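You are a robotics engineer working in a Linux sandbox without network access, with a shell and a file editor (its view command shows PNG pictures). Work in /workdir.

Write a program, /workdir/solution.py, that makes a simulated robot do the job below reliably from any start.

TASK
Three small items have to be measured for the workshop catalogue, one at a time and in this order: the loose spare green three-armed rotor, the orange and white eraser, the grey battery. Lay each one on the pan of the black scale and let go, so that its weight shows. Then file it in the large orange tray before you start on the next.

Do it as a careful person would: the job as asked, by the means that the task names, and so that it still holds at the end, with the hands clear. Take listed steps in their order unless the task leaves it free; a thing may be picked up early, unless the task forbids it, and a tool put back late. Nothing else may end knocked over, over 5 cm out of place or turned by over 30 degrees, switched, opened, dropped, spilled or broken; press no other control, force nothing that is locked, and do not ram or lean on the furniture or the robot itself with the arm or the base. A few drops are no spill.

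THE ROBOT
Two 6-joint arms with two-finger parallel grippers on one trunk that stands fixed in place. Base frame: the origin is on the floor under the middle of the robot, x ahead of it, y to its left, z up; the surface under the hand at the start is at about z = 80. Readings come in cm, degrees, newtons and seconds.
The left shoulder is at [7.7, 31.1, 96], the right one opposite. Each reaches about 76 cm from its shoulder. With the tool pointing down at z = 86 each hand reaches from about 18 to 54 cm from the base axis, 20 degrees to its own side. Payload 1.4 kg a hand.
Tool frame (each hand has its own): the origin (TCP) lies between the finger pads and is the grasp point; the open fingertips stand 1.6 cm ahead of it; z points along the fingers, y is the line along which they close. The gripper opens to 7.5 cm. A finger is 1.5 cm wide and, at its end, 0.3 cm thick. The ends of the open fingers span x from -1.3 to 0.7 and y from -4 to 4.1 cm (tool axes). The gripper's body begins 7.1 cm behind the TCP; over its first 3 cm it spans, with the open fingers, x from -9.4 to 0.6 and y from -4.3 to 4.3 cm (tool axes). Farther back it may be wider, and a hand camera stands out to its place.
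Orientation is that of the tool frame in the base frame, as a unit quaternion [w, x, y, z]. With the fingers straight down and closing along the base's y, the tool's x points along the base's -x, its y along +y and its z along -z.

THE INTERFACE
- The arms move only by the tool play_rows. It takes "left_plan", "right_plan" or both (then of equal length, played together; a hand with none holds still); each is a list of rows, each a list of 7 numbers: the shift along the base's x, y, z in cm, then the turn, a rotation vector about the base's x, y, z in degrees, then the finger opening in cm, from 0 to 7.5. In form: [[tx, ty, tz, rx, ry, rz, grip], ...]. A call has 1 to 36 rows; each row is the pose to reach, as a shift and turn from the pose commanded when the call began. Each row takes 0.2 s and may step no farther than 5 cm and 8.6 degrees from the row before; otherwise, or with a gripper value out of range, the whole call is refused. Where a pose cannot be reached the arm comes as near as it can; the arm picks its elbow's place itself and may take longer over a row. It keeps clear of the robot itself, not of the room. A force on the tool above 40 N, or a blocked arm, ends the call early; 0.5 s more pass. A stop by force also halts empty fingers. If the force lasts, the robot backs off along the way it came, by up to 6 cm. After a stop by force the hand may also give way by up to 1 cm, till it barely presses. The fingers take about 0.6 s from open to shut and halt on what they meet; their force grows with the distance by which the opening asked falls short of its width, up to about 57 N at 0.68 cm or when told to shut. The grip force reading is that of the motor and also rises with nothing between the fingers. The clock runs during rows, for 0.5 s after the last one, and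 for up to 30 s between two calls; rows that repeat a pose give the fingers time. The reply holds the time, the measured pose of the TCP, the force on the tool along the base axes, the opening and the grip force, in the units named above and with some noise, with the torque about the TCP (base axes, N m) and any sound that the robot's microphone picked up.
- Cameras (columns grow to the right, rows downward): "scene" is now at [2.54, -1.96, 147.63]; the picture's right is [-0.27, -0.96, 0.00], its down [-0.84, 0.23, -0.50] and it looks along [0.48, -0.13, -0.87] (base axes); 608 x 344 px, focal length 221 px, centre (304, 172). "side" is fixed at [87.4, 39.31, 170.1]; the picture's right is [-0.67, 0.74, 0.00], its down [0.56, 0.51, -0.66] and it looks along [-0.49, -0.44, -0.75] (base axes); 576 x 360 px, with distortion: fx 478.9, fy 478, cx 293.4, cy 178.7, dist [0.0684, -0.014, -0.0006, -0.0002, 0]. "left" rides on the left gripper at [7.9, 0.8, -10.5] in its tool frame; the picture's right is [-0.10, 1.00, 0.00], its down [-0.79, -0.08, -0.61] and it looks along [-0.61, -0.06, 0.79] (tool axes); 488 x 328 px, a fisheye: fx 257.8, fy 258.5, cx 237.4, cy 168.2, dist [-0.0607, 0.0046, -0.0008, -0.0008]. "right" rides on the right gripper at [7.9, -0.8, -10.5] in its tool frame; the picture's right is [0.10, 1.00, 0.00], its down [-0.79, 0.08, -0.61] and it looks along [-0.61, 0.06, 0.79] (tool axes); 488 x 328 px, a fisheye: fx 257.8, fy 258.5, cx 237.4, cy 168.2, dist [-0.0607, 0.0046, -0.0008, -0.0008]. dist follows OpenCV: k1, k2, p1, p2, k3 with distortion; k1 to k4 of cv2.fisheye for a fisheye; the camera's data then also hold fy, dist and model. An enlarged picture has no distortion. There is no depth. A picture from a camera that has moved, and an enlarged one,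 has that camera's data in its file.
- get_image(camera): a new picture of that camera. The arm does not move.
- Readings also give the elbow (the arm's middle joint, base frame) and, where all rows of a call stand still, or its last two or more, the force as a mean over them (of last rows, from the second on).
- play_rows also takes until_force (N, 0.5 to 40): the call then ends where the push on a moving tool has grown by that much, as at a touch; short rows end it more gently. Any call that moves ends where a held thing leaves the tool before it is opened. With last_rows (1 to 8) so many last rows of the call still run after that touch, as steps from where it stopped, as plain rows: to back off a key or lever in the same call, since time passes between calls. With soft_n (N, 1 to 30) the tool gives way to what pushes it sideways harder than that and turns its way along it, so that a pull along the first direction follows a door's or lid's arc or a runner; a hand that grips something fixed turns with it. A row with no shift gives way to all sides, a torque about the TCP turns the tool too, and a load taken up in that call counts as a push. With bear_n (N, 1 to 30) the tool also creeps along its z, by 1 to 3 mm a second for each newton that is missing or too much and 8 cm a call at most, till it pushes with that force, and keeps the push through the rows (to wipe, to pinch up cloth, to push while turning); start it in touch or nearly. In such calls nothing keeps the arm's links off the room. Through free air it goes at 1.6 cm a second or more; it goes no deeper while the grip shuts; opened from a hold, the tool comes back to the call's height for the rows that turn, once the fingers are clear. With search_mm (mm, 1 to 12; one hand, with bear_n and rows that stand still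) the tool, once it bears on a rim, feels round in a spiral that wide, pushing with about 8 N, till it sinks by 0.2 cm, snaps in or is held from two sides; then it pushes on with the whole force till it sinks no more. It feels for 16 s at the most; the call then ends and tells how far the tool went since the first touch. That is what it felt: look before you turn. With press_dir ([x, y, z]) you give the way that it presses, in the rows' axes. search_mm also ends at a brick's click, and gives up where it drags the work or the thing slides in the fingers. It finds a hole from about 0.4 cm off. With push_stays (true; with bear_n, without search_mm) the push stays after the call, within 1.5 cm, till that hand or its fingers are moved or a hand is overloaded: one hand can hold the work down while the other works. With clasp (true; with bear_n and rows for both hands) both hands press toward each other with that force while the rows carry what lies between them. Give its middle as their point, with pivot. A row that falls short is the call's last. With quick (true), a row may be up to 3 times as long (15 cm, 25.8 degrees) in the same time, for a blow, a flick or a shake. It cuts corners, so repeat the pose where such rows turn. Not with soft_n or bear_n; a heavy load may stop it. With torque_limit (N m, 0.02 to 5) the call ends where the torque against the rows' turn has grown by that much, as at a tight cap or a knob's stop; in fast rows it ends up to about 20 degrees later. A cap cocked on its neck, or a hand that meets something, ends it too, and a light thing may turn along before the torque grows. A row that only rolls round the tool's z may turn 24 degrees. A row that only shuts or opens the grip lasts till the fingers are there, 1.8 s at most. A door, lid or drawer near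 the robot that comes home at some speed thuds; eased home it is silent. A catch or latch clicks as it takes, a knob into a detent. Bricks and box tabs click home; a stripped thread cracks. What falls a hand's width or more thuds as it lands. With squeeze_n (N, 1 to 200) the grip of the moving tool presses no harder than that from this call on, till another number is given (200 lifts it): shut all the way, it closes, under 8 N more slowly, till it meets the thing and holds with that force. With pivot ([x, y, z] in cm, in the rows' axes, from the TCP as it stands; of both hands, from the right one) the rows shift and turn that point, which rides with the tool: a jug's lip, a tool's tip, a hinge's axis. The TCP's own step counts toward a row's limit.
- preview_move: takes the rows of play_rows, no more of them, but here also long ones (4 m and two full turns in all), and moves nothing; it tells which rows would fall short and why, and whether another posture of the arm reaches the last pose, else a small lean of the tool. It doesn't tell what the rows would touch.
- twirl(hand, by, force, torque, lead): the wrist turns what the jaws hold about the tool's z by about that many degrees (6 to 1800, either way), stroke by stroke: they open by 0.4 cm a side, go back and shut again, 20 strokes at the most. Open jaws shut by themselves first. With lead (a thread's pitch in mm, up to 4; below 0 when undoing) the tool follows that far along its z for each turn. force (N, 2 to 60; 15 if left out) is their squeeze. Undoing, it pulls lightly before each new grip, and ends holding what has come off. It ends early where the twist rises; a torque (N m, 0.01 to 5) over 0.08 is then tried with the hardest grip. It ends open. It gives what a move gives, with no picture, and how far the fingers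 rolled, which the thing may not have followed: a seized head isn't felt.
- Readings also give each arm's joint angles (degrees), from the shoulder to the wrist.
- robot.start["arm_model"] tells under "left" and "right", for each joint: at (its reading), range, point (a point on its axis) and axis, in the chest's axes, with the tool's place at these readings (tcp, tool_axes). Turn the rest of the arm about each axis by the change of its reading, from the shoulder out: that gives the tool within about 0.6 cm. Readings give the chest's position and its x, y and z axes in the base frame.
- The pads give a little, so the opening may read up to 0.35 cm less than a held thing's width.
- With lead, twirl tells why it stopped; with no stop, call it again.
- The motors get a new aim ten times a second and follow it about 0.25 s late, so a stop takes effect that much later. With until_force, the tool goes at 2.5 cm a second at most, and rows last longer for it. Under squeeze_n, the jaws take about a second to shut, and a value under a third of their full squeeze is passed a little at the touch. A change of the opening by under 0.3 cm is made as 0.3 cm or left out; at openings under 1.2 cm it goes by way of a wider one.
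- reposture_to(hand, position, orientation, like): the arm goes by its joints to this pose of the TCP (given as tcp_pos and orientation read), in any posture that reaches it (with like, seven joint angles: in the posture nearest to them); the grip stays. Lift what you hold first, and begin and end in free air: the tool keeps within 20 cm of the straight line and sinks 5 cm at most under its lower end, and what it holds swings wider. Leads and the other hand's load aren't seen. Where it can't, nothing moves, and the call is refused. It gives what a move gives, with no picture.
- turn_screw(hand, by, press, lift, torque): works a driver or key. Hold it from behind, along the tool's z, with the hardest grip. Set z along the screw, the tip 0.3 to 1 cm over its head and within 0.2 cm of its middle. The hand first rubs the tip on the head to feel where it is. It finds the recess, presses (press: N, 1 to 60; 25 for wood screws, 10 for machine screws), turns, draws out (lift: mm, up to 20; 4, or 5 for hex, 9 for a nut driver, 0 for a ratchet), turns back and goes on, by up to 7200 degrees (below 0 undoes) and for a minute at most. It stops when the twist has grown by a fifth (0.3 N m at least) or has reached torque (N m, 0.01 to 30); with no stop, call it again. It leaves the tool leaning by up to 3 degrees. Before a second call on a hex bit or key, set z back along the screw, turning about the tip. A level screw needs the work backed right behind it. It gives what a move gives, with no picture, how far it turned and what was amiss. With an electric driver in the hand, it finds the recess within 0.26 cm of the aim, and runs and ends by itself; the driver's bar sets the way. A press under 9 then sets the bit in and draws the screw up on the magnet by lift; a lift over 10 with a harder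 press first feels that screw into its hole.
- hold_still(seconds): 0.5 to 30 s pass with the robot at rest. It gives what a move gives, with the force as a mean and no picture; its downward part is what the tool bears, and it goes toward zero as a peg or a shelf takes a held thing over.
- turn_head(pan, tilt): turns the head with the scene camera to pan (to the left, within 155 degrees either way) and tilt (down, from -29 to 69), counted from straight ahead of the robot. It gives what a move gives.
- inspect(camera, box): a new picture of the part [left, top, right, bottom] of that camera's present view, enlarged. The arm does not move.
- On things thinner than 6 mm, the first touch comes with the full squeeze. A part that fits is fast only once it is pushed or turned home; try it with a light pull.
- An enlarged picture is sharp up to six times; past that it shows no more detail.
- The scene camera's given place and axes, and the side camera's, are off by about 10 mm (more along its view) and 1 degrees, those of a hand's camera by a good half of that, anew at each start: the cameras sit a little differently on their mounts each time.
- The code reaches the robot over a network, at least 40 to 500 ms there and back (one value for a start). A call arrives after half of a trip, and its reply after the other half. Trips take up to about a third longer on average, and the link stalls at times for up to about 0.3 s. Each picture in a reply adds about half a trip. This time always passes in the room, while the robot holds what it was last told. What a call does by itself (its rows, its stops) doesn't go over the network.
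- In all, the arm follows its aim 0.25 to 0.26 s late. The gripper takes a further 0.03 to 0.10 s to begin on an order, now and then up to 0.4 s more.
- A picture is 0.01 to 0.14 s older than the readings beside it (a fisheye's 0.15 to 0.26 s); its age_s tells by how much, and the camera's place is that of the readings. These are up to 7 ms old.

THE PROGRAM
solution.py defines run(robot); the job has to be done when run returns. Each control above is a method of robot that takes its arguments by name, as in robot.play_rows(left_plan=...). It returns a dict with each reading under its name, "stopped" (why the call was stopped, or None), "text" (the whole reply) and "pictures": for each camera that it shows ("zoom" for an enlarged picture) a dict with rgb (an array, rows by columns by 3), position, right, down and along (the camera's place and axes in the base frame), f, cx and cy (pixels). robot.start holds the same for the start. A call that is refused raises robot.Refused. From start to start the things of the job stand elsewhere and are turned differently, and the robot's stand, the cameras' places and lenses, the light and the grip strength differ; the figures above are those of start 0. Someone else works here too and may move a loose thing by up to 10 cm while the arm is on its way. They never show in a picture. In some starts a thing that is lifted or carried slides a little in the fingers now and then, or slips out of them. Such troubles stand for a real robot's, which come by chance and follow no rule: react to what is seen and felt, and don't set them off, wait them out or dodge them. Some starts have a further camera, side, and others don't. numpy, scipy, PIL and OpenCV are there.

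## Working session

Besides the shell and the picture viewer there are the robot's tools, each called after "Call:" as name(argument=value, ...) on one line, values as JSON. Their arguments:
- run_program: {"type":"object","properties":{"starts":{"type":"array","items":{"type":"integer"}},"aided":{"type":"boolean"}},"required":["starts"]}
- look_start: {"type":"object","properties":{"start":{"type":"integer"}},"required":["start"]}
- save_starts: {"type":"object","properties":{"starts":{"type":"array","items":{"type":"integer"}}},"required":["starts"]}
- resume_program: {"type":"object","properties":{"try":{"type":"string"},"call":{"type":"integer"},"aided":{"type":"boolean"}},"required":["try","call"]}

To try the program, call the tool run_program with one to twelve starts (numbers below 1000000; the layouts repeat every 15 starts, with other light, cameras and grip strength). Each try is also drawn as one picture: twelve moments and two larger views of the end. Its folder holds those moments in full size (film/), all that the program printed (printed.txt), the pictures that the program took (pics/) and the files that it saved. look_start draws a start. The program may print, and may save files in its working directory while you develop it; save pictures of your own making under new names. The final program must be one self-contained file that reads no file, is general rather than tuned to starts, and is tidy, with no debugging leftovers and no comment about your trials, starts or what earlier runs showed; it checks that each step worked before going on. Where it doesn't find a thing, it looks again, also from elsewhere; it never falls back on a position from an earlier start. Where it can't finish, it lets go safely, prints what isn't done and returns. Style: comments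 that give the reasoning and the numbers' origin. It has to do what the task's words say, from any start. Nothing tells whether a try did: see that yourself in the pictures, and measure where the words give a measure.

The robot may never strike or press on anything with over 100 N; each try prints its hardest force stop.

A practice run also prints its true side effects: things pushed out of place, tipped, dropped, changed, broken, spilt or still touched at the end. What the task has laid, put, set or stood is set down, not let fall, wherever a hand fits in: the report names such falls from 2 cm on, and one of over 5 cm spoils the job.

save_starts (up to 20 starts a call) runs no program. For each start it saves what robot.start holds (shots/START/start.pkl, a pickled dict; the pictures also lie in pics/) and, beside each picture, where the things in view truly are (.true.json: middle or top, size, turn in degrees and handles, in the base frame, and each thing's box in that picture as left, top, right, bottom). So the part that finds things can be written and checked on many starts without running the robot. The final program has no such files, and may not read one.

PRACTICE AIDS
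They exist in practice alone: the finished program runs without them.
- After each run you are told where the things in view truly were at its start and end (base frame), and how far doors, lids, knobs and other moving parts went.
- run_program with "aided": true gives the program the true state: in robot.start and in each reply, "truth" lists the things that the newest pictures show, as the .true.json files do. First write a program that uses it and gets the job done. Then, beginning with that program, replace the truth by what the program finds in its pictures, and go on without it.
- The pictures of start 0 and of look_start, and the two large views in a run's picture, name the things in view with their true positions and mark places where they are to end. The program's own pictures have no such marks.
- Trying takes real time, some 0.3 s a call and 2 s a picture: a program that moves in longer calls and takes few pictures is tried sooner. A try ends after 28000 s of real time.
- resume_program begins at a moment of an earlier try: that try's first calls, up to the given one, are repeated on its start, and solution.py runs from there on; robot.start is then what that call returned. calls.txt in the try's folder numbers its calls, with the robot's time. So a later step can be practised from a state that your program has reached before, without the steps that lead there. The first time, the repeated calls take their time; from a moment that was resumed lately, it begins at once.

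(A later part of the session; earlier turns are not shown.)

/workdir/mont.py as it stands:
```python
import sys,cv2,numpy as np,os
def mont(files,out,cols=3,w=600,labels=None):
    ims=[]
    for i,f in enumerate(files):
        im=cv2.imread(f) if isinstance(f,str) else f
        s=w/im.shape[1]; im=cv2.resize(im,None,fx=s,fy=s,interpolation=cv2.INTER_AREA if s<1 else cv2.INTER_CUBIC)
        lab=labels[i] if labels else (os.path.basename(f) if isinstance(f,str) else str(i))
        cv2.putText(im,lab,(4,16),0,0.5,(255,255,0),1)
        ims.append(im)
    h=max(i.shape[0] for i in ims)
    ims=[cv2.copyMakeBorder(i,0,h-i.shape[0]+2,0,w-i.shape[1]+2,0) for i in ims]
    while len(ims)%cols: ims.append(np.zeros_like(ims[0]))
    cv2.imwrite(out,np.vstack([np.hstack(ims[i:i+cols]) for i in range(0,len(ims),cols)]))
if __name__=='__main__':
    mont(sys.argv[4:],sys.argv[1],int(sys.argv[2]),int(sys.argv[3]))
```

```bash
cd /workdir && sed -n 900,930p main.py; for s in 47 54 56 52; do echo "=== $s"; cut -c1-220 runs/012_start$s/log.txt | head -120; done
```

```text
                    return
                self.carry(*move)
            except (Setback, self.robot.Refused) as setback:
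                print(f'Looking again: {setback}.')

    def finish(self):
        for _ in range(3):
            try:
                self.withdraw()
                break
            except (Setback, self.robot.Refused) as setback:
                print(f'While withdrawing: {setback}.')
        for item in ITEMS:
            if item not in self.weighed:
                print(f'Not done: the {item.name} is neither weighed nor filed.')
            elif item not in self.filed:
                print(f'Not done: the {item.name} is weighed, but not seen in the tray.')
        if len(self.filed) == len(ITEMS):
            print('All three items are weighed and filed.')


def run(robot):
    job = Job(robot)
    try:
        job.work()
    finally:
        job.finish()
=== 47
  12.2    grip 0.0 -> 0.0 z 94.01
  12.2 calibrate left True [0.9, 0.5] #0
  18.2    grip 0.0 -> 0.0 z 94.1
  18.2 calibrate right True [-0.97, -0.24] #1
  21.9 search 7.7s call 15 {'scale': 0.95, 'tray': 1.0, 'rotor': 1.0, 'eraser': 0.99, 'battery': 1.0}
  21.9        rotor [41.25, 16.25, 39.95] vs known None true [41.9, 16.7, 80.5, -21.0, 0.0]
  21.9        eraser [31.01, 6.04, 280.34] vs known None true [32.2, 6.3, 80.6, -81.0, 0.0]
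  21.9        battery [23.48, 13.44, 84.84] vs known None true [24.7, 13.8, 80.5, 83.0, 0.0]
  21.9 PLAN 0.3s rotor scale cost 0.45 left lean 15 hold [-1.0, 1.73, 300.0] margin 1.4 spot [36.08, -10.69, 0.0] local [1.8, -0.0, -0.64]
  34.8    find rotor left #5 1.18 [42.89, 15.83, 43.03] d [1.63, -0.42, 3.08]
  37.5    find rotor left #6 1.15 [42.95, 16.09, 44.7] d [0.06, 0.26, 1.67]
  47.6    landed [-0.34, 0.03, 2.21] z 0.34 elbow 108.7
  47.6    find rotor left #7 0.87 [42.77, 16.2, 46.45] d [-0.18, 0.11, 1.74]
  50.5    grip 0.0 -> 0.72 z 80.33
  50.5    picked offset [1.52, -0.05, 0.0] sag 0.34 tip [41.31, 16.46, 80.33] true [41.9, 16.6, 80.5, -21.0, 0.0]
  50.5    FAKE scale [34.28, -10.71, 0.64] -> [33.9, -4.04, 5.54]
  58.9    find scale scene #8 0.92 [34.32, -10.68, 1.1] d [0.42, -6.64, -4.45]
  58.9    has_moved True [34.32, -10.68, 1.1]
  62.3    find scale scene #9 0.98 [34.4, -10.64, 1.11] d [0.07, 0.04, 0.02]
  62.3    has_moved False [34.32, -10.68, 1.1]
  71.6    landed [-0.45, 0.11, -0.16] z 0.9 elbow 63.2
  77.3    grip 2.32 -> 2.32 z 83.19
  84.0 search 8.0s call 61 {'scale': 1.13, 'tray': 1.18, 'rotor': 1.18, 'eraser': 1.17, 'battery': 1.18}
  84.0        rotor [36.55, -9.15, 11.58] vs known [0.43, 1.5, -3.42] true [37.1, -8.6, 82.3, -48.0, 0.0]
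  84.0        eraser [31.0, 6.05, 280.01] vs known [-0.01, 0.0, -0.33] true [32.2, 6.3, 80.6, -81.0, 0.0]
  84.0        battery [23.48, 13.45, 84.59] vs known [-0.0, 0.0, -0.25] true [24.7, 13.8, 80.5, 83.0, 0.0]
  84.0    find display scene #13 1.18 [25.95, -10.82, 0.76] d [0.14, -0.01, 0.14]
  84.0    weight shows True
  84.0 PLAN 0.4s rotor tray cost 0.49 right lean 15 hold [2.0, 0.0, 0.0] margin 1.4 spot [38.41, -47.99, 330.0] local [-4.0, -1.0, -146.73]
  98.3    find rotor right #14 1.18 [37.61, -8.37, 10.45] d [-0.46, 0.83, -1.13]
 101.1    find rotor right #15 1.18 [37.47, -8.59, 10.38] d [-0.14, -0.22, -0.07]
 111.2    landed [0.07, 0.04, -0.6] z 0.36 elbow 100.6
 111.2    find rotor right #16 1.18 [37.63, -8.83, 8.93] d [0.16, -0.25, -1.45]
 113.9    grip 0.0 -> 0.72 z 82.13
 113.9    picked offset [1.07, 0.31, 0.0] sag 0.36 tip [39.42, -8.26, 82.13] true [37.0, -8.4, 82.3, -48.0, 0.0]
 125.5 PRINT Looking again: simulated: cannot lay.
 148.8    landed [-0.38, -0.24, -0.6] z 2.09 elbow 100.1
 154.6    grip 2.31 -> 2.32 z 82.27
 160.9 search 7.0s call 117 {'scale': 1.14, 'tray': 1.18, 'rotor': 1.0, 'eraser': 1.17, 'battery': 1.18}
 160.9        rotor [36.6, -9.03, 12.84] vs known [-0.62, 39.3, 42.77] true [37.1, -8.4, 82.3, -48.0, 0.0]
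 160.9        eraser [31.0, 6.06, 279.92] vs known [0.0, 0.01, -0.09] true [32.2, 6.3, 80.6, -81.0, 0.0]
 160.9        battery [23.46, 13.43, 84.88] vs known [-0.02, -0.01, 0.29] true [24.7, 13.8, 80.5, 83.0, 0.0]
 160.9 PLAN 0.5s rotor tray cost 0.78 right lean 15 hold [-1.0, -1.73, 420.0] margin 1.4 spot [33.04, -41.74, 285.0] local [4.0, 1.0, 168.41]
 174.3    find rotor right #20 1.18 [37.39, -8.12, 11.02] d [-0.29, 0.6, -1.82]
 177.2    find rotor right #21 1.17 [37.66, -8.53, 9.23] d [0.27, -0.41, -1.79]
 187.2    landed [-0.16, 0.07, -2.21] z 0.3 elbow 108.5
 187.2    find rotor right #22 0.79 [37.57, -8.57, 9.4] d [-0.08, -0.04, 0.17]
 190.1    grip 0.0 -> 0.71 z 82.07
 190.1    picked offset [0.97, 0.47, 0.0] sag 0.3 tip [36.86, -10.28, 82.07] true [37.1, -8.4, 82.3, -48.0, 0.0]
 190.1    FAKE tray [35.72, -44.87, 116.59] -> [26.21, -42.19, 108.88]
 199.2    find tray scene #23 0.47 [34.61, -42.57, 116.4] d [8.4, -0.39, 7.52]
 199.2    has_moved False [26.21, -42.19, 108.88]
 199.2 PRINT Looking again: the rotor could not be brought to the tray.
 221.1    landed [-0.55, 0.26, -0.04] z 2.05 elbow 108.5
 227.9    grip 2.3 -> 2.3 z 82.32
 235.0 search 8.1s call 172 {'scale': 1.14, 'tray': 1.18, 'rotor': 1.0, 'eraser': 1.17, 'battery': 1.18}
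 235.0        rotor [36.74, -8.74, 12.76] vs known [9.31, 23.39, -45.94] true [37.3, -8.2, 82.3, -47.0, 0.0]
 235.0        eraser [31.0, 6.05, 280.1] vs known [-0.0, -0.0, 0.18] true [32.2, 6.3, 80.6, -81.0, 0.0]
 235.0        battery [23.49, 13.44, 85.08] vs known [0.03, 0.01, 0.2] true [24.7, 13.8, 80.5, 83.0, 0.0]
 235.0 PLAN 0.5s rotor tray cost 0.9 right lean 15 hold [2.0, 0.0, 0.0] margin 1.4 spot [38.41, -48.0, 330.0] local [-4.0, -1.0, -146.67]
 249.1    find rotor right #27 1.18 [37.82, -7.95, 11.39] d [0.1, 0.32, -1.37]
 251.9    find rotor right #28 1.18 [37.64, -8.2, 10.83] d [-0.18, -0.26, -0.56]
 262.4    landed [-0.17, -0.05, -0.77] z 0.35 elbow 98.7
 262.4    find rotor right #29 1.18 [37.85, -8.44, 9.97] d [0.21, -0.24, -0.86]
 265.3    grip 0.0 -> 0.72 z 82.1
 265.3    picked offset [1.1, 0.29, 0.0] sag 0.35 tip [39.82, -7.67, 82.1] true [37.2, -7.9, 82.3, -47.0, 0.0]
 265.3    FAKE tray [35.72, -44.87, 116.67] -> [38.15, -54.31, 114.88]
 278.6    find tray scene #30 1.11 [35.74, -44.88, 116.18] d [-2.41, 9.43, 1.31]
 278.6    has_moved True [35.74, -44.88, 116.18]
 283.2    find tray scene #31 1.06 [35.71, -44.91, 116.03] d [-0.02, -0.03, -0.16]
 283.2    has_moved False [35.74, -44.88, 116.18]
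 294.5    landed [-0.19, -0.04, 0.06] z 0.31 elbow 104.5
 301.4    grip 2.31 -> 2.32 z 81.01
 305.1 search 8.4s call 224 {'scale': 1.13, 'tray': 1.18, 'rotor': 1.18, 'eraser': 1.17, 'battery': 1.18}
 305.1        rotor [37.78, -46.52, 91.64] vs known [-0.62, 1.51, 1.64] true [38.4, -46.3, 80.7, -89.0, 0.0]
 305.1        eraser [31.03, 6.05, 280.35] vs known [0.03, 0.0, 0.25] true [32.2, 6.3, 80.6, -81.0, 0.0]
 305.1        battery [23.48, 13.45, 85.28] vs known [-0.01, 0.01, 0.2] true [24.7, 13.8, 80.5, 83.0, 0.0]
 305.1 PLAN 0.5s eraser scale cost 0.87 right lean 15 hold [0.0, 0.0, 180.0] margin 1.4 spot [36.08, -10.69, 180.0] local [1.8, -0.0, 179.43]
 320.8    find eraser right #35 1.13 [31.39, 7.14, 278.55] d [-0.74, 0.8, -1.8]
 323.6    find eraser right #36 1.13 [31.6, 7.15, 278.44] d [0.21, 0.0, -0.1]
 333.7    landed [-0.09, 0.11, -0.14] z 0.54 elbow 81.3
 333.7    find eraser right #37 1.17 [31.94, 6.73, 278.57] d [0.33, -0.42, 0.13]
 336.7    grip 0.0 -> 2.14 z 80.51
 336.7    picked offset [0.9, 0.68, 0.0] sag 0.54 tip [31.46, 7.16, 80.51] true [32.0, 6.2, 80.6, -80.0, 0.0]
 336.7    FAKE scale [34.28, -10.7, 360.57] -> [29.07, -13.42, 361.15]
 347.3    find scale scene #38 0.89 [34.33, -10.77, 0.16] d [5.27, 2.65, -0.99]
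 347.3    has_moved True [34.33, -10.77, 360.16]
 350.7    find scale scene #39 1.04 [34.33, -10.71, 0.73] d [-0.01, 0.06, 0.57]
 350.7    has_moved False [34.33, -10.77, 360.16]
 362.0    landed [-0.34, -0.23, -0.05] z 0.3 elbow 108.3
 367.8    grip 3.74 -> 3.73 z 82.42
 372.5 search 7.6s call 272 {'scale': 1.14, 'tray': 1.18, 'rotor': 1.18, 'eraser': 1.12, 'battery': 1.18}
 372.5        rotor [37.78, -46.53, 91.1] vs known [-0.0, -0.02, -0.54] true [38.4, -46.3, 80.7, -89.0, 0.0]
 372.5        eraser [35.65, -10.71, 181.17] vs known [-0.48, 0.05, 1.17] true [36.7, -10.7, 82.4, -179.0, 0.0]
 372.5        battery [23.48, 13.44, 85.55] vs known [-0.0, -0.01, 0.27] true [24.7, 13.8, 80.5, 83.0, 0.0]
 372.5    find display scene #43 1.18 [25.95, -10.8, 0.6] d [0.15, -0.0, 0.02]
 372.5    weight shows True
 372.5 PLAN 0.2s eraser tray cost 0.55 right lean 15 hold [0.0, 0.0, 180.0] margin 1.4 spot [34.38, -39.95, 180.0] local [5.0, -1.0, 63.35]
 386.0    find eraser right #44 1.07 [36.63, -10.09, 180.25] d [-0.09, 0.31, -0.92]
 388.8    find eraser right #45 1.11 [36.51, -10.3, 179.82] d [-0.12, -0.21, -0.43]
 397.9    landed [-0.14, -0.03, -0.41] z 0.38 elbow 110.0
 397.9    find eraser right #46 1.1 [36.62, -10.53, 180.06] d [0.12, -0.23, 0.24]
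 400.9    grip 0.0 -> 2.14 z 82.18
 400.9    picked offset [0.97, 0.19, 0.0] sag 0.38 tip [36.54, -10.28, 82.18] true [36.7, -10.6, 82.4, -179.0, 0.0]
 400.9    FAKE tray [35.73, -44.87, 116.65] -> [31.8, -53.21, 101.83]
 412.4    find tray scene #47 0.89 [35.71, -44.96, 116.68] d [3.9, 8.25, 14.85]
 412.4    has_moved True [35.71, -44.96, 116.68]
 416.9    find tray scene #48 0.91 [35.78, -44.85, 116.6] d [0.07, 0.11, -0.08]
 416.9    has_moved False [35.71, -44.96, 116.68]
 428.4    landed [-0.24, 0.12, 0.08] z 0.31 elbow 127.9
 433.1    grip 3.74 -> 3.74 z 80.67
 437.1 search 8.4s call 321 {'scale': 1.14, 'tray': 1.18, 'rotor': 1.18, 'eraser': 1.01, 'battery': 1.18}
 437.1        rotor [37.82, -46.54, 91.3] vs known [0.06, 0.08, 0.16] true [38.4, -46.3, 80.7, -89.0, 0.0]
 437.1        eraser [34.16, -39.27, 182.2] vs known [-0.19, 0.78, 2.2] true [34.7, -39.6, 80.8, -179.0, 0.0]
 437.1        battery [23.48, 13.45, 85.14] vs known [-0.0, 0.01, -0.41] true [24.7, 13.8, 80.5, 83.0, 0.0]
 437.1 PLAN 0.3s battery scale cost 0.84 right lean 15 hold [0.0, 0.0, 0.0] margin 1.4 spot [36.1, -10.68, 0.0] local [1.8, -0.0, -0.52]
 452.6    find battery right #52 1.18 [23.73, 14.98, 81.38] d [-0.66, 0.86, -3.76]
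 455.2    find battery right #53 1.18 [24.11, 14.79, 81.79] d [0.39, -0.19, 0.4]
 464.2    landed [-0.05, 0.03, -0.45] z 0.69 elbow 71.6
 464.2    find battery right #54 1.18 [24.24, 14.56, 81.7] d [0.13, -0.23, -0.08]
=== 54
  13.0    grip 0.0 -> 0.05 z 94.33
  13.0 calibrate left True [-0.15, -0.07] #0
  19.5    grip 0.0 -> 0.0 z 94.16
  19.5 calibrate right True [0.47, 0.22] #1
  22.8 search 7.1s call 15 {'scale': 1.0, 'tray': 1.0, 'rotor': 1.0, 'eraser': 0.99, 'battery': 1.0}
  22.8        rotor [45.2, 25.42, 70.75] vs known None true [46.4, 23.9, 80.5, 131.0, 0.0]
  22.8        eraser [30.92, 22.93, 139.36] vs known None true [31.9, 22.1, 80.6, 140.0, 0.0]
  22.8        battery [35.21, 32.67, 151.09] vs known None true [36.0, 31.7, 80.5, 152.0, 0.0]
  22.8 PLAN 0.4s rotor scale cost 0.28 left lean 15 hold [-1.0, 1.73, 300.0] margin 1.4 spot [41.26, 3.87, 30.0] local [1.8, 0.0, 30.29]
  34.5    find rotor left #5 1.18 [45.71, 24.38, 69.83] d [0.51, -1.04, -0.92]
  37.0    find rotor left #6 1.0 [45.67, 24.46, 71.89] d [-0.04, 0.09, 2.06]
  46.2    landed [0.01, -0.0, 2.21] z 0.15 elbow 107.3
  46.2    find rotor left #7 0.84 [46.06, 24.42, 70.05] d [0.39, -0.04, -1.84]
  49.1    grip 0.0 -> 0.7 z 80.15
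  49.1    picked offset [0.86, -1.0, 0.0] sag 0.15 tip [43.73, 24.1, 80.15] true [46.4, 23.9, 80.5, 131.0, 0.0]
  49.1    FAKE scale [39.46, 3.88, 359.71] -> [37.96, 12.26, 364.77]
  55.6    find scale scene #8 0.98 [39.43, 3.83, -0.37] d [1.47, -8.43, -5.13]
  55.6    has_moved True [39.43, 3.83, 359.63]
  59.9    find scale scene #9 0.94 [39.48, 3.91, -0.34] d [0.05, 0.08, 0.03]
  59.9    has_moved False [39.43, 3.83, 359.63]
  69.4    landed [-0.34, 0.07, 0.15] z 0.27 elbow 89.6
  73.7    grip 2.3 -> 2.3 z 82.22
  79.7 search 7.0s call 61 {'scale': 1.18, 'tray': 1.18, 'rotor': 1.18, 'eraser': 1.17, 'battery': 1.18}
  79.7        rotor [41.51, 3.66, 30.63] vs known [0.28, -0.16, 0.63] true [42.2, 2.2, 82.3, 91.0, 0.0]
  79.7        eraser [30.93, 22.92, 139.15] vs known [0.01, -0.01, -0.21] true [31.9, 22.1, 80.6, 140.0, 0.0]
  79.7        battery [35.2, 32.68, 151.35] vs known [-0.01, 0.01, 0.26] true [36.0, 31.7, 80.5, 152.0, 0.0]
  79.7    find display scene #13 1.18 [30.94, 3.9, 0.06] d [-0.07, -0.01, 0.3]
  79.7    weight shows True
  79.7 PLAN 0.5s rotor tray cost 1.12 right lean 15 hold [-1.0, -1.73, 420.0] margin 1.4 spot [43.69, -25.94, 300.0] local [4.0, -0.0, -179.88]
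  93.6    find rotor right #14 1.16 [41.74, 4.59, 29.97] d [-0.63, 1.93, -0.66]
  96.0    find rotor right #15 0.95 [41.74, 4.36, 29.08] d [-0.0, -0.23, -0.88]
 104.2    landed [0.0, -0.03, -1.34] z 0.66 elbow 66.7
 104.2    find rotor right #16 0.79 [41.79, 3.77, 29.72] d [0.06, -0.59, 0.64]
 107.5    grip 0.0 -> 0.7 z 82.44
 107.5    picked offset [0.28, 0.11, 0.0] sag 0.66 tip [41.83, 2.36, 82.44] true [42.1, 2.2, 82.3, 91.0, 0.0]
 107.5    FAKE tray [45.68, -29.41, 119.88] -> [41.88, -25.36, 117.27]
 116.9    find tray scene #17 0.69 [45.7, -29.34, 119.91] d [3.81, -3.98, 2.65]
 116.9    has_moved False [41.88, -25.36, 117.27]
 127.2    landed [-0.21, -0.05, 0.22] z 1.66 elbow 120.8
 133.6    grip 2.3 -> 2.3 z 82.06
 137.8 search 7.3s call 107 {'scale': 1.18, 'tray': 1.15, 'rotor': 1.18, 'eraser': 1.17, 'battery': 1.18}
 137.8        rotor [38.12, -20.77, 62.55] vs known [-1.93, 1.03, 5.16] true [37.7, -20.8, 81.2, 2.0, 24.0]
 137.8        eraser [30.93, 22.91, 139.16] vs known [-0.0, -0.01, 0.01] true [31.9, 22.1, 80.6, 140.0, 0.0]
 137.8        battery [35.24, 32.66, 150.77] vs known [0.04, -0.02, -0.58] true [36.0, 31.7, 80.5, 152.0, 0.0]
 137.8 PLAN 0.2s rotor tray cost 2.32 right lean 15 hold [2.0, 0.0, 0.0] margin 0.7 spot [47.75, -32.87, 0.0] local [-4.0, 0.0, -119.66]
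 150.3    find rotor right #21 0.99 [38.72, -19.42, 68.92] d [0.32, 1.24, 6.38]
 152.7    find rotor right #22 0.92 [38.67, -19.65, 67.38] d [-0.05, -0.23, -1.54]
 160.9    landed [0.08, -0.02, -1.82] z 0.36 elbow 112.8
 160.9    find rotor right #23 0.94 [37.98, -19.22, 81.58] d [-0.69, 0.43, 14.2]
 167.2    find rotor right #24 0.97 [37.93, -19.45, 71.06] d [-0.05, -0.23, -10.52]
 170.7    find rotor right #25 0.99 [38.09, -19.63, 70.56] d [0.17, -0.18, -0.5]
 179.9    landed [-0.27, 0.28, -1.09] z 0.36 elbow 113.0
 179.9    find rotor right #26 0.98 [37.65, -19.13, 81.58] d [-0.44, 0.5, 11.02]
 186.0    find rotor right #27 0.99 [37.58, -19.48, 72.38] d [-0.07, -0.35, -9.2]
 190.5    find rotor right #28 1.0 [37.82, -19.64, 71.61] d [0.25, -0.16, -0.78]
 199.7    landed [-0.15, 0.15, -1.19] z 0.38 elbow 114.3
 199.7    find rotor right #29 0.96 [37.3, -19.13, 82.75] d [-0.53, 0.51, 11.14]
 202.6 PRINT Looking again: the fingers did not get round the rotor.
 207.8 search 7.6s call 170 {'scale': 1.18, 'tray': 1.18, 'rotor': 1.18, 'eraser': 1.17, 'battery': 1.18}
 207.8        rotor [37.06, -20.65, 67.33] vs known [-1.06, 0.12, 4.78] true [36.7, -20.8, 81.1, 8.0, 21.0]
< truncated lines 210-323 >
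... 0.92 right lean 15 hold [2.0, 0.0, 0.0] margin 1.4 spot [41.61, -25.88, 0.0] local [-4.0, -1.0, -139.4]
 168.8    find rotor right #28 1.12 [40.04, -0.22, 15.63] d [0.34, 3.13, 1.98]
 171.9    find rotor right #29 1.18 [39.69, -0.32, 14.56] d [-0.35, -0.1, -1.07]
 182.1    landed [-0.36, -0.08, -0.97] z 0.59 elbow 74.6
 182.1    find rotor right #30 1.18 [39.4, -0.5, 14.44] d [-0.29, -0.18, -0.12]
 185.3    grip 0.0 -> 0.71 z 82.33
 185.3    picked offset [-2.83, 0.78, 0.0] sag 0.59 tip [41.93, 0.5, 82.33] true [39.5, -2.0, 82.3, 76.0, 1.0]
 195.1 PRINT Looking again: simulated: cannot lay.
 216.4    landed [-0.13, -0.11, -0.08] z 2.32 elbow 75.0
 222.2    grip 2.29 -> 2.31 z 82.62
 228.6 search 7.3s call 152 {'scale': 1.03, 'tray': 1.18, 'rotor': 1.0, 'eraser': 1.17, 'battery': 1.18}
 228.6        rotor [42.19, -1.13, 15.12] vs known [-2.23, 25.55, 15.08] true [39.5, -2.2, 82.3, 77.0, 0.0]
 228.6        eraser [37.78, 14.86, 166.85] vs known [-0.01, -0.0, 0.62] true [35.4, 13.8, 80.6, 166.0, 0.0]
 228.6        battery [49.69, 28.35, 7.4] vs known [-0.0, -0.0, 0.03] true [46.3, 26.5, 80.5, 9.0, 0.0]
 228.6 PLAN 1.1s rotor tray cost 1.08 right lean 15 hold [-1.0, -1.73, 420.0] margin 1.4 spot [34.26, -22.15, 315.0] local [4.0, 1.0, 175.76]
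 243.1    find rotor right #34 1.18 [39.4, -0.09, 16.51] d [0.04, 0.25, 1.39]
 245.9    find rotor right #35 0.98 [39.44, -0.47, 15.19] d [0.04, -0.37, -1.32]
 256.0    landed [-0.09, 0.04, -1.44] z 0.47 elbow 89.1
 256.0    find rotor right #36 0.8 [39.34, -0.53, 17.03] d [-0.1, -0.06, 1.84]
 259.1    grip 0.0 -> 0.69 z 82.25
 259.1    picked offset [-2.85, 0.6, 0.0] sag 0.47 tip [39.18, -2.31, 82.25] true [39.6, -2.2, 82.3, 78.0, 0.0]
 259.1    FAKE tray [37.94, -24.01, 139.24] -> [34.81, -26.99, 138.23]
 268.8    find tray scene #37 0.83 [38.06, -23.75, 139.77] d [3.24, 3.24, 1.53]
 268.8    has_moved True [38.06, -23.75, 139.77]
 272.0    find tray scene #38 0.83 [37.55, -23.4, 140.47] d [-0.51, 0.35, 0.7]
 272.0    has_moved False [38.06, -23.75, 139.77]
 282.4    landed [0.03, -0.02, -0.2] z 0.44 elbow 141.4
 286.0    grip 2.29 -> 2.31 z 80.86
 290.6 search 6.9s call 197 {'scale': 1.02, 'tray': 1.18, 'rotor': 1.18, 'eraser': 1.17, 'battery': 1.18}
 290.6        rotor [32.38, -22.24, 75.2] vs known [-1.98, -0.31, 0.2] true [30.0, -22.1, 80.7, 16.0, 0.0]
 290.6        eraser [37.77, 14.87, 166.03] vs known [-0.01, 0.01, -0.82] true [35.4, 13.8, 80.6, 166.0, 0.0]
 290.6        battery [49.72, 28.37, 7.67] vs known [0.03, 0.01, 0.27] true [46.3, 26.5, 80.5, 9.0, 0.0]
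 290.6 PLAN 0.1s eraser scale cost 0.78 left lean 15 hold [0.0, 0.0, 180.0] margin 1.4 spot [42.08, 0.37, 180.0] local [1.8, -0.0, -179.63]
 302.9    find eraser left #42 1.16 [35.6, 13.8, 166.39] d [0.35, 0.99, 0.36]
 305.7    find eraser left #43 1.18 [35.68, 13.73, 166.42] d [0.08, -0.07, 0.03]
 315.8    landed [-0.04, 0.03, 0.17] z 0.28 elbow 119.9
 315.8    find eraser left #44 1.18 [35.65, 13.55, 165.31] d [-0.02, -0.18, -1.11]
 319.1    grip 0.0 -> 2.12 z 80.26
 319.1    picked offset [-2.12, -1.32, 0.0] sag 0.28 tip [35.67, 13.74, 80.26] true [35.4, 14.0, 80.6, 167.0, 0.0]
 319.1    FAKE scale [40.28, 0.38, -0.37] -> [41.89, 4.1, -10.51]
 326.1    find scale scene #45 0.95 [40.27, 0.34, -0.56] d [-1.62, -3.76, 9.95]
 326.1    has_moved True [40.27, 0.34, -0.56]
 329.3    find scale scene #46 1.01 [40.3, 0.35, -0.5] d [0.03, 0.01, 0.05]
 329.3    has_moved False [40.27, 0.34, -0.56]
 340.9    landed [-0.31, 0.26, -0.15] z 0.48 elbow 77.5
 346.7    grip 3.72 -> 3.74 z 82.57
 353.1 search 7.5s call 244 {'scale': 1.01, 'tray': 1.18, 'rotor': 1.18, 'eraser': 1.17, 'battery': 1.18}
 353.1        rotor [32.39, -22.26, 74.78] vs known [0.01, -0.02, -0.42] true [30.0, -22.1, 80.7, 16.0, 0.0]
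 353.1        eraser [41.95, -0.14, 179.78] vs known [-0.12, -0.46, -0.22] true [39.7, -0.4, 82.4, -179.0, 0.0]
 353.1        battery [49.69, 28.37, 7.27] vs known [-0.03, -0.0, -0.4] true [46.3, 26.5, 80.5, 9.0, 0.0]
 353.1    find display scene #50 1.18 [31.94, 0.45, -0.66] d [0.14, 0.04, -0.42]
 353.1    weight shows True
 353.1 PLAN 1.2s eraser tray cost 0.71 right lean 15 hold [0.0, 0.0, 180.0] margin 1.4 spot [40.31, -27.36, 180.0] local [-4.0, 1.0, 40.09]
 368.2    find eraser right #51 1.17 [39.77, 0.88, 181.07] d [0.67, 0.42, 1.29]
 371.0    find eraser right #52 1.17 [39.6, 0.72, 181.42] d [-0.17, -0.16, 0.35]
 380.1    landed [-0.03, 0.02, 0.77] z 0.63 elbow 78.8
 380.1    find eraser right #53 1.17 [39.34, 0.45, 181.32] d [-0.26, -0.27, -0.1]
 383.3    grip 0.0 -> 2.14 z 82.39
 383.3    picked offset [-2.61, 0.59, 0.0] sag 0.63 tip [39.67, 0.62, 82.39] true [39.6, -0.3, 82.4, -178.0, 0.0]
 383.3    FAKE tray [37.89, -24.01, 139.91] -> [35.65, -27.59, 140.26]
 387.7 PRINT Looking again: the right arm stopped: stopped in row 5 (right hand): the held thing left the tool; the commanded pose is now the measured one.
 393.1 search 7.9s call 270 {'scale': 1.02, 'tray': 1.18, 'rotor': 1.18, 'eraser': 1.11, 'battery': 1.18}
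 393.1        rotor [32.37, -22.25, 75.2] vs known [-0.02, 0.01, 0.42] true [30.0, -22.1, 80.7, 16.0, 0.0]
 393.1        eraser [41.02, -4.13, 188.71] vs known [-0.19, 3.46, 8.22] true [38.8, -4.3, 82.4, -170.0, 0.0]
 393.1        battery [49.71, 28.35, 7.52] vs known [0.02, -0.02, 0.25] true [46.3, 26.5, 80.5, 9.0, 0.0]
 393.1 PLAN 1.6s eraser tray cost 0.97 right lean 15 hold [0.0, 0.0, 180.0] margin 1.4 spot [40.29, -27.35, 180.0] local [-4.0, 1.0, 39.99]
 408.4    find eraser right #57 1.18 [38.83, -3.08, 190.71] d [0.64, 0.27, 2.01]
 411.2    find eraser right #58 1.18 [38.59, -3.37, 190.41] d [-0.24, -0.29, -0.3]
=== 52
  14.9    grip 0.0 -> 0.0 z 93.9
  14.9 calibrate left True [0.33, 0.07] #0
  22.3    grip 0.0 -> 0.0 z 94.18
  22.3 calibrate right True [-0.43, 0.33] #1
  26.7 search 6.8s call 15 {'scale': 1.0, 'tray': 0.79, 'rotor': 1.0, 'eraser': 1.0, 'battery': 1.0}
  26.7        rotor [54.45, 19.09, 12.41] vs known None true [53.2, 18.5, 80.5, -49.0, 0.0]
  26.7        eraser [42.51, 16.53, 308.34] vs known None true [42.3, 15.5, 80.6, -53.0, 0.0]
  26.7        battery [34.92, 18.78, 0.66] vs known None true [34.9, 17.9, 80.5, 0.0, 0.0]
  26.7 PLAN 0.4s rotor scale cost 1.05 left lean 15 hold [-1.0, 1.73, 300.0] margin 1.4 spot [47.75, 2.39, 30.0] local [1.8, 0.0, 29.37]
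  40.4    find rotor left #5 1.18 [53.78, 17.81, 10.85] d [-0.68, -1.27, -1.56]
  45.2    find rotor left #6 1.03 [53.82, 17.97, 12.57] d [0.04, 0.15, 1.72]
  57.6    landed [-0.01, 0.02, 1.94] z 0.21 elbow 73.0
  57.6    find rotor left #7 0.86 [53.75, 18.51, 21.69] d [-0.07, 0.54, 9.12]
  61.3    grip 0.0 -> 0.7 z 80.22
  61.3    picked offset [-0.7, -0.58, 0.0] sag 0.21 tip [52.49, 19.44, 80.22] true [53.3, 18.5, 80.5, -50.0, 0.0]
  61.3    FAKE scale [45.95, 2.37, 0.63] -> [44.46, 10.75, 5.68]
  69.0    find scale scene #8 1.02 [45.98, 2.35, 0.18] d [1.53, -8.41, -5.51]
  69.0    has_moved True [45.98, 2.35, 0.18]
  74.8    find scale scene #9 1.04 [45.66, 2.37, 0.4] d [-0.33, 0.02, 0.22]
  74.8    has_moved False [45.98, 2.35, 0.18]
  87.5    landed [-0.44, 0.08, -0.14] z 0.39 elbow 67.6
  93.5    grip 2.3 -> 2.3 z 82.45
 100.6 search 6.6s call 62 {'scale': 1.18, 'tray': 0.97, 'rotor': 1.18, 'eraser': 1.12, 'battery': 1.18}
 100.6        rotor [47.63, 1.61, 45.66] vs known [-0.16, 0.25, 0.66] true [46.2, 1.2, 82.3, -15.0, 0.0]
 100.6        eraser [42.52, 16.53, 308.28] vs known [-2.08, 8.24, 5.45] true [42.3, 15.5, 80.6, -53.0, 0.0]
 100.6        battery [34.92, 18.8, -0.15] vs known [0.01, 0.01, -0.81] true [34.9, 17.9, 80.5, 0.0, 0.0]
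 100.6    find display scene #13 1.18 [37.2, 2.33, 0.7] d [-0.23, 0.07, 0.09]
 100.6    weight shows True
 100.6 PLAN 0.5s rotor tray cost 1.97 right lean 22 hold [2.0, 0.0, 0.0] margin 1.4 spot [51.1, -24.98, 0.0] local [-5.0, -1.0, -2.52]
 115.9    find rotor right #14 1.18 [47.37, 2.42, 46.15] d [0.44, 1.39, 0.49]
 120.9    find rotor right #15 1.18 [47.13, 2.47, 46.02] d [-0.23, 0.05, -0.12]
 133.2    landed [0.0, 0.05, -0.34] z 1.35 elbow 55.7
 133.2    find rotor right #16 1.18 [46.44, 1.67, 45.82] d [-0.69, -0.79, -0.2]
 138.4    find rotor right #17 1.18 [46.84, 1.87, 45.1] d [0.39, 0.2, -0.72]
 156.0    landed [-0.27, -0.01, -0.75] z 0.99 elbow 58.6
 156.0    find rotor right #18 1.18 [46.78, 1.76, 45.71] d [-0.06, -0.11, 0.61]
 159.8    grip 0.0 -> 0.7 z 82.83
 159.8    picked offset [-0.85, 0.15, 0.0] sag 0.99 tip [48.97, 3.45, 82.83] true [46.7, 0.9, 82.3, -13.0, 0.0]
 159.8    FAKE tray [56.05, -23.76, 2.52] -> [52.25, -19.71, -0.09]
 169.7    find tray scene #19 0.77 [56.11, -23.7, 3.14] d [3.86, -3.99, 3.23]
 169.7    has_moved False [52.25, -19.71, -0.09]
 183.7    landed [-0.13, -0.0, 0.46] z 2.01 elbow 101.9
 191.9    grip 2.3 -> 2.3 z 82.5
 198.5 search 7.3s call 128 {'scale': 1.18, 'tray': 0.86, 'rotor': 1.05, 'eraser': 1.18, 'battery': 1.18}
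 198.5        rotor [48.01, -21.47, 0.79] vs known [0.76, -0.77, 3.4] true [45.6, -20.3, 81.9, -63.0, 18.0]
 198.5        eraser [42.52, 16.53, 308.45] vs known [-0.0, 0.0, 0.17] true [42.3, 15.5, 80.6, -53.0, 0.0]
 198.5        battery [34.97, 18.78, 0.39] vs known [0.04, -0.01, 0.53] true [34.9, 17.9, 80.5, 0.0, 0.0]
 198.5 PLAN 0.2s rotor tray cost 1.34 right lean 15 hold [2.0, 0.0, 0.0] margin 1.4 spot [53.48, -24.85, 0.0] local [-5.0, -1.0, -2.2]
 212.6    find rotor right #23 1.06 [46.83, -20.59, -2.2] d [-0.33, 0.73, -2.98]
 216.1    find rotor right #24 1.03 [46.82, -20.53, -2.08] d [-0.0, 0.06, 0.12]
 227.4    landed [0.03, 0.05, 0.48] z 0.66 elbow 89.4
 227.4    find rotor right #25 1.03 [47.32, -20.54, -1.55] d [0.49, -0.01, 0.52]
 231.1    grip 0.0 -> 0.7 z 80.65
 231.1    picked offset [-0.69, 0.93, 0.0] sag 0.66 tip [48.81, -20.69, 80.65] true [45.9, -20.4, 81.9, -62.0, 18.0]
 231.1    FAKE tray [58.44, -23.66, 2.2] -> [53.93, -24.28, 12.8]
 237.3    find tray scene #26 0.88 [56.13, -23.12, 2.26] d [2.19, 1.16, -10.54]
 237.3    has_moved True [56.13, -23.12, 2.26]
 241.1    find tray scene #27 1.02 [56.18, -23.16, 2.4] d [0.06, -0.04, 0.14]
 241.1    has_moved False [56.13, -23.12, 2.26]
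 255.1    landed [-0.06, 0.06, 0.13] z 0.5 elbow 78.0
 262.0    grip 2.3 -> 2.3 z 80.93
 268.8 search 6.8s call 173 {'scale': 1.18, 'tray': 0.97, 'rotor': 1.18, 'eraser': 1.18, 'battery': 1.18}
 268.8        rotor [50.61, -23.82, 0.85] vs known [-0.56, 0.5, 0.85] true [49.2, -23.1, 80.7, -59.0, 0.0]
 268.8        eraser [42.52, 16.52, 308.27] vs known [0.01, -0.01, -0.18] true [42.3, 15.5, 80.6, -53.0, 0.0]
 268.8        battery [34.88, 18.8, 0.84] vs known [-0.08, 0.02, 0.45] true [34.9, 17.9, 80.5, 0.0, 0.0]
 268.8 PLAN 0.4s eraser scale cost 1.2 left lean 15 hold [0.0, 0.0, 0.0] margin 1.4 spot [47.81, 2.39, 0.0] local [1.8, -0.0, -0.57]
 282.8    find eraser left #31 1.17 [42.39, 15.46, 305.8] d [0.57, -0.48, -2.47]
 286.4    find eraser left #32 1.05 [42.39, 15.46, 304.0] d [-0.0, -0.0, -1.8]
 298.8    landed [-0.04, -0.07, -2.06] z 0.2 elbow 103.5
 298.8    find eraser left #33 1.01 [42.35, 15.48, 303.88] d [-0.04, 0.02, -0.12]
 302.7    grip 0.0 -> 2.13 z 80.16
 302.7    picked offset [-0.17, -1.05, 0.0] sag 0.2 tip [42.56, 15.46, 80.16] true [42.5, 15.6, 80.6, -54.0, 0.0]
 302.7    FAKE scale [46.01, 2.38, 0.57] -> [38.01, -1.25, 0.64]
 312.4    find scale scene #34 0.9 [45.62, 2.19, -1.61] d [7.61, 3.45, -2.25]
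 312.4    has_moved True [45.62, 2.19, -1.61]
 318.0    find scale scene #35 1.02 [45.5, 2.36, 0.45] d [-0.11, 0.17, 2.06]
 318.0    has_moved False [45.62, 2.19, -1.61]
 330.8    landed [-0.44, 0.28, 0.31] z 0.33 elbow 57.2
 336.2    grip 3.73 -> 3.72 z 82.47
 343.4 search 7.0s call 220 {'scale': 1.18, 'tray': 0.97, 'rotor': 1.18, 'eraser': 1.18, 'battery': 1.18}
 343.4        rotor [50.62, -23.84, 0.8] vs known [0.01, -0.01, -0.06] true [49.2, -23.1, 80.7, -59.0, 0.0]
 343.4        eraser [47.53, 1.84, 1.92] vs known [0.11, -0.3, 1.92] true [46.9, 1.2, 82.4, 0.0, 0.0]
 343.4        battery [34.94, 18.79, 0.49] vs known [0.05, -0.01, -0.34] true [34.9, 17.9, 80.5, 0.0, 0.0]
 343.4    find display scene #39 1.18 [37.21, 2.32, 1.03] d [-0.21, 0.02, 0.59]
 343.4    weight shows True
 343.4 PLAN 1.1s eraser tray cost 2.9 right lean 22 hold [0.0, 0.0, 0.0] margin 1.4 spot [60.35, -25.08, 0.0] local [4.0, -2.0, -1.9]
 359.7    find eraser right #40 1.06 [47.52, 2.54, -1.09] d [0.85, 0.56, -3.01]
 364.6    find eraser right #41 1.12 [47.46, 2.33, 0.7] d [-0.06, -0.21, 1.79]
 378.5    landed [-0.05, -0.01, 1.76] z 1.04 elbow 58.2
 378.5    find eraser right #42 1.12 [46.77, 2.23, 0.97] d [-0.69, -0.1, 0.26]
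 382.4    grip 0.0 -> 2.13 z 82.86
 382.4    picked offset [-0.75, 0.39, 0.0] sag 1.04 tip [47.71, 2.35, 82.86] true [46.9, 1.3, 82.4, 0.0, 0.0]
 392.8 PRINT Looking again: simulated: cannot lay.
 419.6    landed [-0.5, -0.33, 0.04] z 2.91 elbow 57.9
 427.8    grip 3.73 -> 3.72 z 83.2
 434.9 search 7.6s call 277 {'scale': 1.18, 'tray': 0.97, 'rotor': 1.18, 'eraser': 1.0, 'battery': 1.18}
 434.9        rotor [50.64, -23.83, 0.72] vs known [0.02, 0.01, -0.08] true [49.2, -23.1, 80.7, -59.0, 0.0]
 434.9        eraser [47.37, 1.74, 1.95] vs known [-13.69, 27.76, 2.04] true [46.8, 1.1, 82.4, 0.0, 0.0]
 434.9        battery [34.87, 18.77, 0.67] vs known [-0.06, -0.02, 0.18] true [34.9, 17.9, 80.5, 0.0, 0.0]
 434.9 PLAN 0.9s eraser tray cost 3.3 right lean 22 hold [0.0, 0.0, 0.0] margin 1.4 spot [60.26, -25.08, 0.0] local [4.0, -2.0, -2.08]
 451.0    find eraser right #46 1.06 [46.96, 2.39, -1.16] d [0.35, 0.25, -3.11]
 456.0    find eraser right #47 1.12 [46.64, 2.37, 1.3] d [-0.32, -0.02, 2.46]
 471.3    landed [-0.03, 0.06, 2.54] z 1.08 elbow 62.4
 471.3    find eraser right #48 1.12 [46.52, 2.3, 0.99] d [-0.12, -0.07, -0.32]
 475.2    grip 0.0 -> 2.13 z 82.83
 475.2    picked offset [-0.85, 0.56, 0.0] sag 1.08 tip [46.74, 2.54, 82.83] true [46.8, 1.3, 82.4, 0.0, 0.0]
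 475.2    FAKE tray [56.19, -23.23, 2.08] -> [53.88, -27.76, -8.51]
 487.1    find tray scene #49 1.04 [56.32, -23.16, 2.88] d [2.44, 4.6, 11.39]
 487.1    has_moved True [56.32, -23.16, 2.88]
 491.3    find tray scene #50 1.07 [56.07, -23.23, 1.68] d [-0.25, -0.07, -1.21]
 491.3    has_moved False [56.32, -23.16, 2.88]
 503.8    landed [0.03, 0.01, -0.36] z 0.87 elbow 59.5
 508.1    grip 3.73 -> 3.72 z 81.45
 515.0 search 6.9s call 326 {'scale': 1.18, 'tray': 0.97, 'rotor': 1.18, 'eraser': 1.02, 'battery': 1.18}
 515.0        rotor [50.62, -23.81, 1.33] vs known [-0.16, 0.02, -0.18] true [49.2, -23.1, 80.7, -59.0, 0.0]
 515.0        eraser [60.72, -24.07, 2.11] vs known [0.31, 0.89, 2.11] true [59.3, -24.1, 80.8, 3.0, 0.0]
 515.0        battery [34.93, 18.81, 0.11] vs known [0.06, 0.04, -0.56] true [34.9, 17.9, 80.5, 0.0, 0.0]
 515.0 PLAN 0.3s battery scale cost 1.19 left lean 15 hold [0.0, 0.0, 0.0] margin 1.4 spot [47.73, 2.4, 0.0] local [1.8, -0.0, -0.6]
 528.6    find battery left #54 1.18 [35.31, 18.04, 0.55] d [0.54, 0.28, 0.45]
 532.1    find battery left #55 1.18 [35.34, 18.09, 1.15] d [0.03, 0.05, 0.6]
```

```bash
cd /workdir && cat dev_tail.py moved_tail.py; cat sh.py; ls runs
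```

```text
# ======== development logging (not part of the final program)
import pickle as _pk, time as _t, builtins as _b
_LOG=[]; _DATA=[]; _TRACE=[]; _J={}
def _l(*a): _LOG.append('%6.1f '%_J.get('t',0)+' '.join(str(np.round(x,2).tolist()) if isinstance(x,(np.ndarray,float,np.floating)) else str(x) for x in a))
def print(*a): _l('PRINT',*a); _b.print(*a)
_NAMES=dict(rotor='spare printed rotor without magnets',eraser='eraser',battery='grey battery',scale='bench scale pan',tray='orange block tray')
def _truth(name):
    for t in _J.get('truth') or []:
        if t['name']==_NAMES[name]: return np.r_[t.get('centre') or t['top'],t['yaw'],t.get('tilt',0)]
class _Robot:
    def __init__(s,r): s._r=r; s.start=r.start; s.Refused=r.Refused; _J['truth']=r.start.get('truth')
    def __getattr__(s,n):
        f=getattr(s._r,n)
        def g(**k):
            r=f(**k); _J['n']=_J.get('n',0)+1
            if 'time' in r: _J['t']=r['time']
            if r.get('truth'): _J['truth']=r['truth']
            if n=='inspect': _J['pic']=r['pictures']['zoom']; _J['cam']=k['camera']; _DATA.append(dict(cam=k['camera'],pic=_J['pic'],truth=r.get('truth'),fits=[],t=_J.get('t'),n=_J['n']))
            if n=='play_rows': _TRACE.append((k,{a:b for a,b in r.items() if a not in('pictures',)}))
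            return r
        return g
def _wrap(cls,name,after):
    f=getattr(cls,name)
    def g(*a,**k):
        t0=_t.process_time(); r=f(*a,**k); after(r,_t.process_time()-t0,*a,**k); return r
    setattr(cls,name,g)
def _vi(r,dt,s,pic,mount=(0,0)): s._d=_DATA[-1]; s._d['mount']=np.array(mount)
_wrap(View,'__init__',_vi)
def _fi(r,dt,s,view,centre,radius,floor,expected=None,decoy=None,slack=0):
    view._d['fits'].append(dict(name=s.name,score=float(r[0]),pose=r[1],floor=None if r[1] is None else float(floor(r[1][:2])),expected=expected,radius=radius))
    if radius<25: _l('   find',s.name,view._d['cam'],'#%d'%[id(d) for d in _DATA].index(id(view._d)),float(r[0]),r[1],'d',None if r[1] is None else np.r_[r[1][:2]-expected[:2],wrap(r[1][2]-expected[2],s.period)])
_wrap(Thing,'find',_fi)
def _se(r,dt,s,views,doubt=0):
    sc={}
    for v,_ in views:
        for f in v._d['fits']: sc[f['name']]=max(sc.get(f['name'],0),round(f['score'],2))
    _l('search %.1fs call %d'%(dt,_J['n']),sc)
    for t,p in r.items():
        if t in ITEMS: _l('      ',t.name,p,'vs known',None if t not in s.known else np.r_[p[:2]-s.known[t][:2],wrap(p[2]-s.known[t][2],t.period)],'true',_truth(t.name))
_wrap(Job,'search',_se)
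_wrap(Job,'plan',lambda r,dt,s,i,p:_l('PLAN %.1fs'%dt,i.name,p.name,*([] if r is None else ['cost',float(r.cost),r.arm.side,'lean',r.lean,'hold',np.array(r.hold,float),'margin',r.margin,'spot',r.spot,'local',relative(r.spot,s.poses[p])])))
_wrap(Arm,'calibrate',lambda r,dt,s:_l('calibrate',s.side,r,s.mount,'#%d'%(len(_DATA)-1)))
_wrap(Arm,'land',lambda r,dt,s,aim,floor:_l('   landed',relative(aim,s.pose()),'z',s.tip()[2]-floor,'elbow',s.reading[s.side+'_joint angles'][3]))
_wrap(Arm,'grip',lambda r,dt,s,o:_l('   grip',float(o),'->',s.width(),'z',s.tip()[2]))
_wrap(Job,'pick',lambda r,dt,s,i,p:_l('   picked offset',s.offsets[-1][2],'sag',p.arm.sag,'tip',p.arm.tip(),'true',_truth(i.name)))
_sw=shows_weight
def shows_weight(v,sc):
    r=_sw(v,sc); _l('   weight shows',r); return r
_run=run
def run(robot):
    try: _run(_Robot(robot))
    finally:
        open('log.txt','w').write('\n'.join(_LOG)+'\n'); _pk.dump(_DATA,open('data.pkl','wb')); _pk.dump(_TRACE,open('trace.pkl','wb'))

# ======== development: the place is not where the plan had it; a carry has to be undone
_M=dict(n=0)
_lay=Job.lay
def _lay2(s,item,plan,place):
    if 'rng' not in _M: _M['rng']=np.random.default_rng(int(abs(s.robot.start['right_tcp_pos'][0]*1000))); _M['undo']=_M['rng'].integers(1,7)
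    _M['n']+=1; g=_M['rng']
    if _M['n']==_M['undo']:
        plan.arm.convey(compose(plan.spot,plan.hold),plan.lean); raise Setback('simulated: cannot lay')
    old=s.poses[place]; new=old+np.r_[g.uniform(4,10)*unit(g.uniform(60,300)),g.uniform(-15,15)]
    _l('   FAKE',place.name,old,'->',new)
    for t,p in list(s.poses.items()):
        if t is place or place.gap(old,p[:2])<0 and t is not item: s.poses[t]=compose(new,relative(p,old))
    return _lay(s,item,plan._replace(spot=compose(new,relative(plan.spot,old))),place)
Job.lay=_lay2
_wrap(Job,'has_moved',lambda r,dt,s,p:_l('   has_moved',r,s.poses[p]))
import sys,pickle,numpy as np,cv2,main as M
from mont import mont
TH={t.name:t for t in M.ITEMS+(M.SCALE,M.TRAY,M.DISPLAY)}
def pic(x):
    im=x['pic']['rgb'][...,::-1].copy(); v=M.View(x['pic'],x.get('mount',(0,0)))
    for f in x['fits']:
        t=TH[f['name']]
        if f['pose'] is not None and f['score']>t.least-.25:
            for p in v.pixels(M.placed(t.points,f['pose']),f['floor']+t.high): cv2.circle(im,(int(p[0]*4-2),int(p[1]*4-2)),6,(255,0,255) if f['score']>t.least-.08 else (0,255,255),-1,cv2.LINE_AA,2)
    return im
if __name__=='__main__':
    ims=[];lab=[]
    for a in sys.argv[3:]:
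        r,ix=a.split(':'); d=pickle.load(open('runs/%s/data.pkl'%r,'rb'))
        for i in ix.split(','):
            x=d[int(i)]; ims.append(pic(x)); lab.append('%s #%s %s'%(r.split('start')[-1],i,' '.join('%.2f'%f['score'] for f in x['fits'] if f['radius']<25)))
    mont(ims,'v/t.png',int(sys.argv[1]),int(sys.argv[2]),lab)
002_start0
003_start2
003_start3
003_start4
004_start2
004_start3
004_start4
005_start0
005_start7
006_start1
006_start11
006_start14
006_start2
006_start3
006_start4
006_start5
006_start6
006_start8
006_start9
007_start0
007_start9
008_start0
008_start10
008_start12
008_start13
008_start4
008_start7
009_start16
009_start17
009_start18
009_start20
009_start21
009_start23
009_start24
009_start26
009_start29
010_start31
010_start32
010_start37
010_start40
010_start43
010_start44
011_start45
011_start48
011_start51
011_start57
012_start47
012_start52
012_start54
012_start56
```

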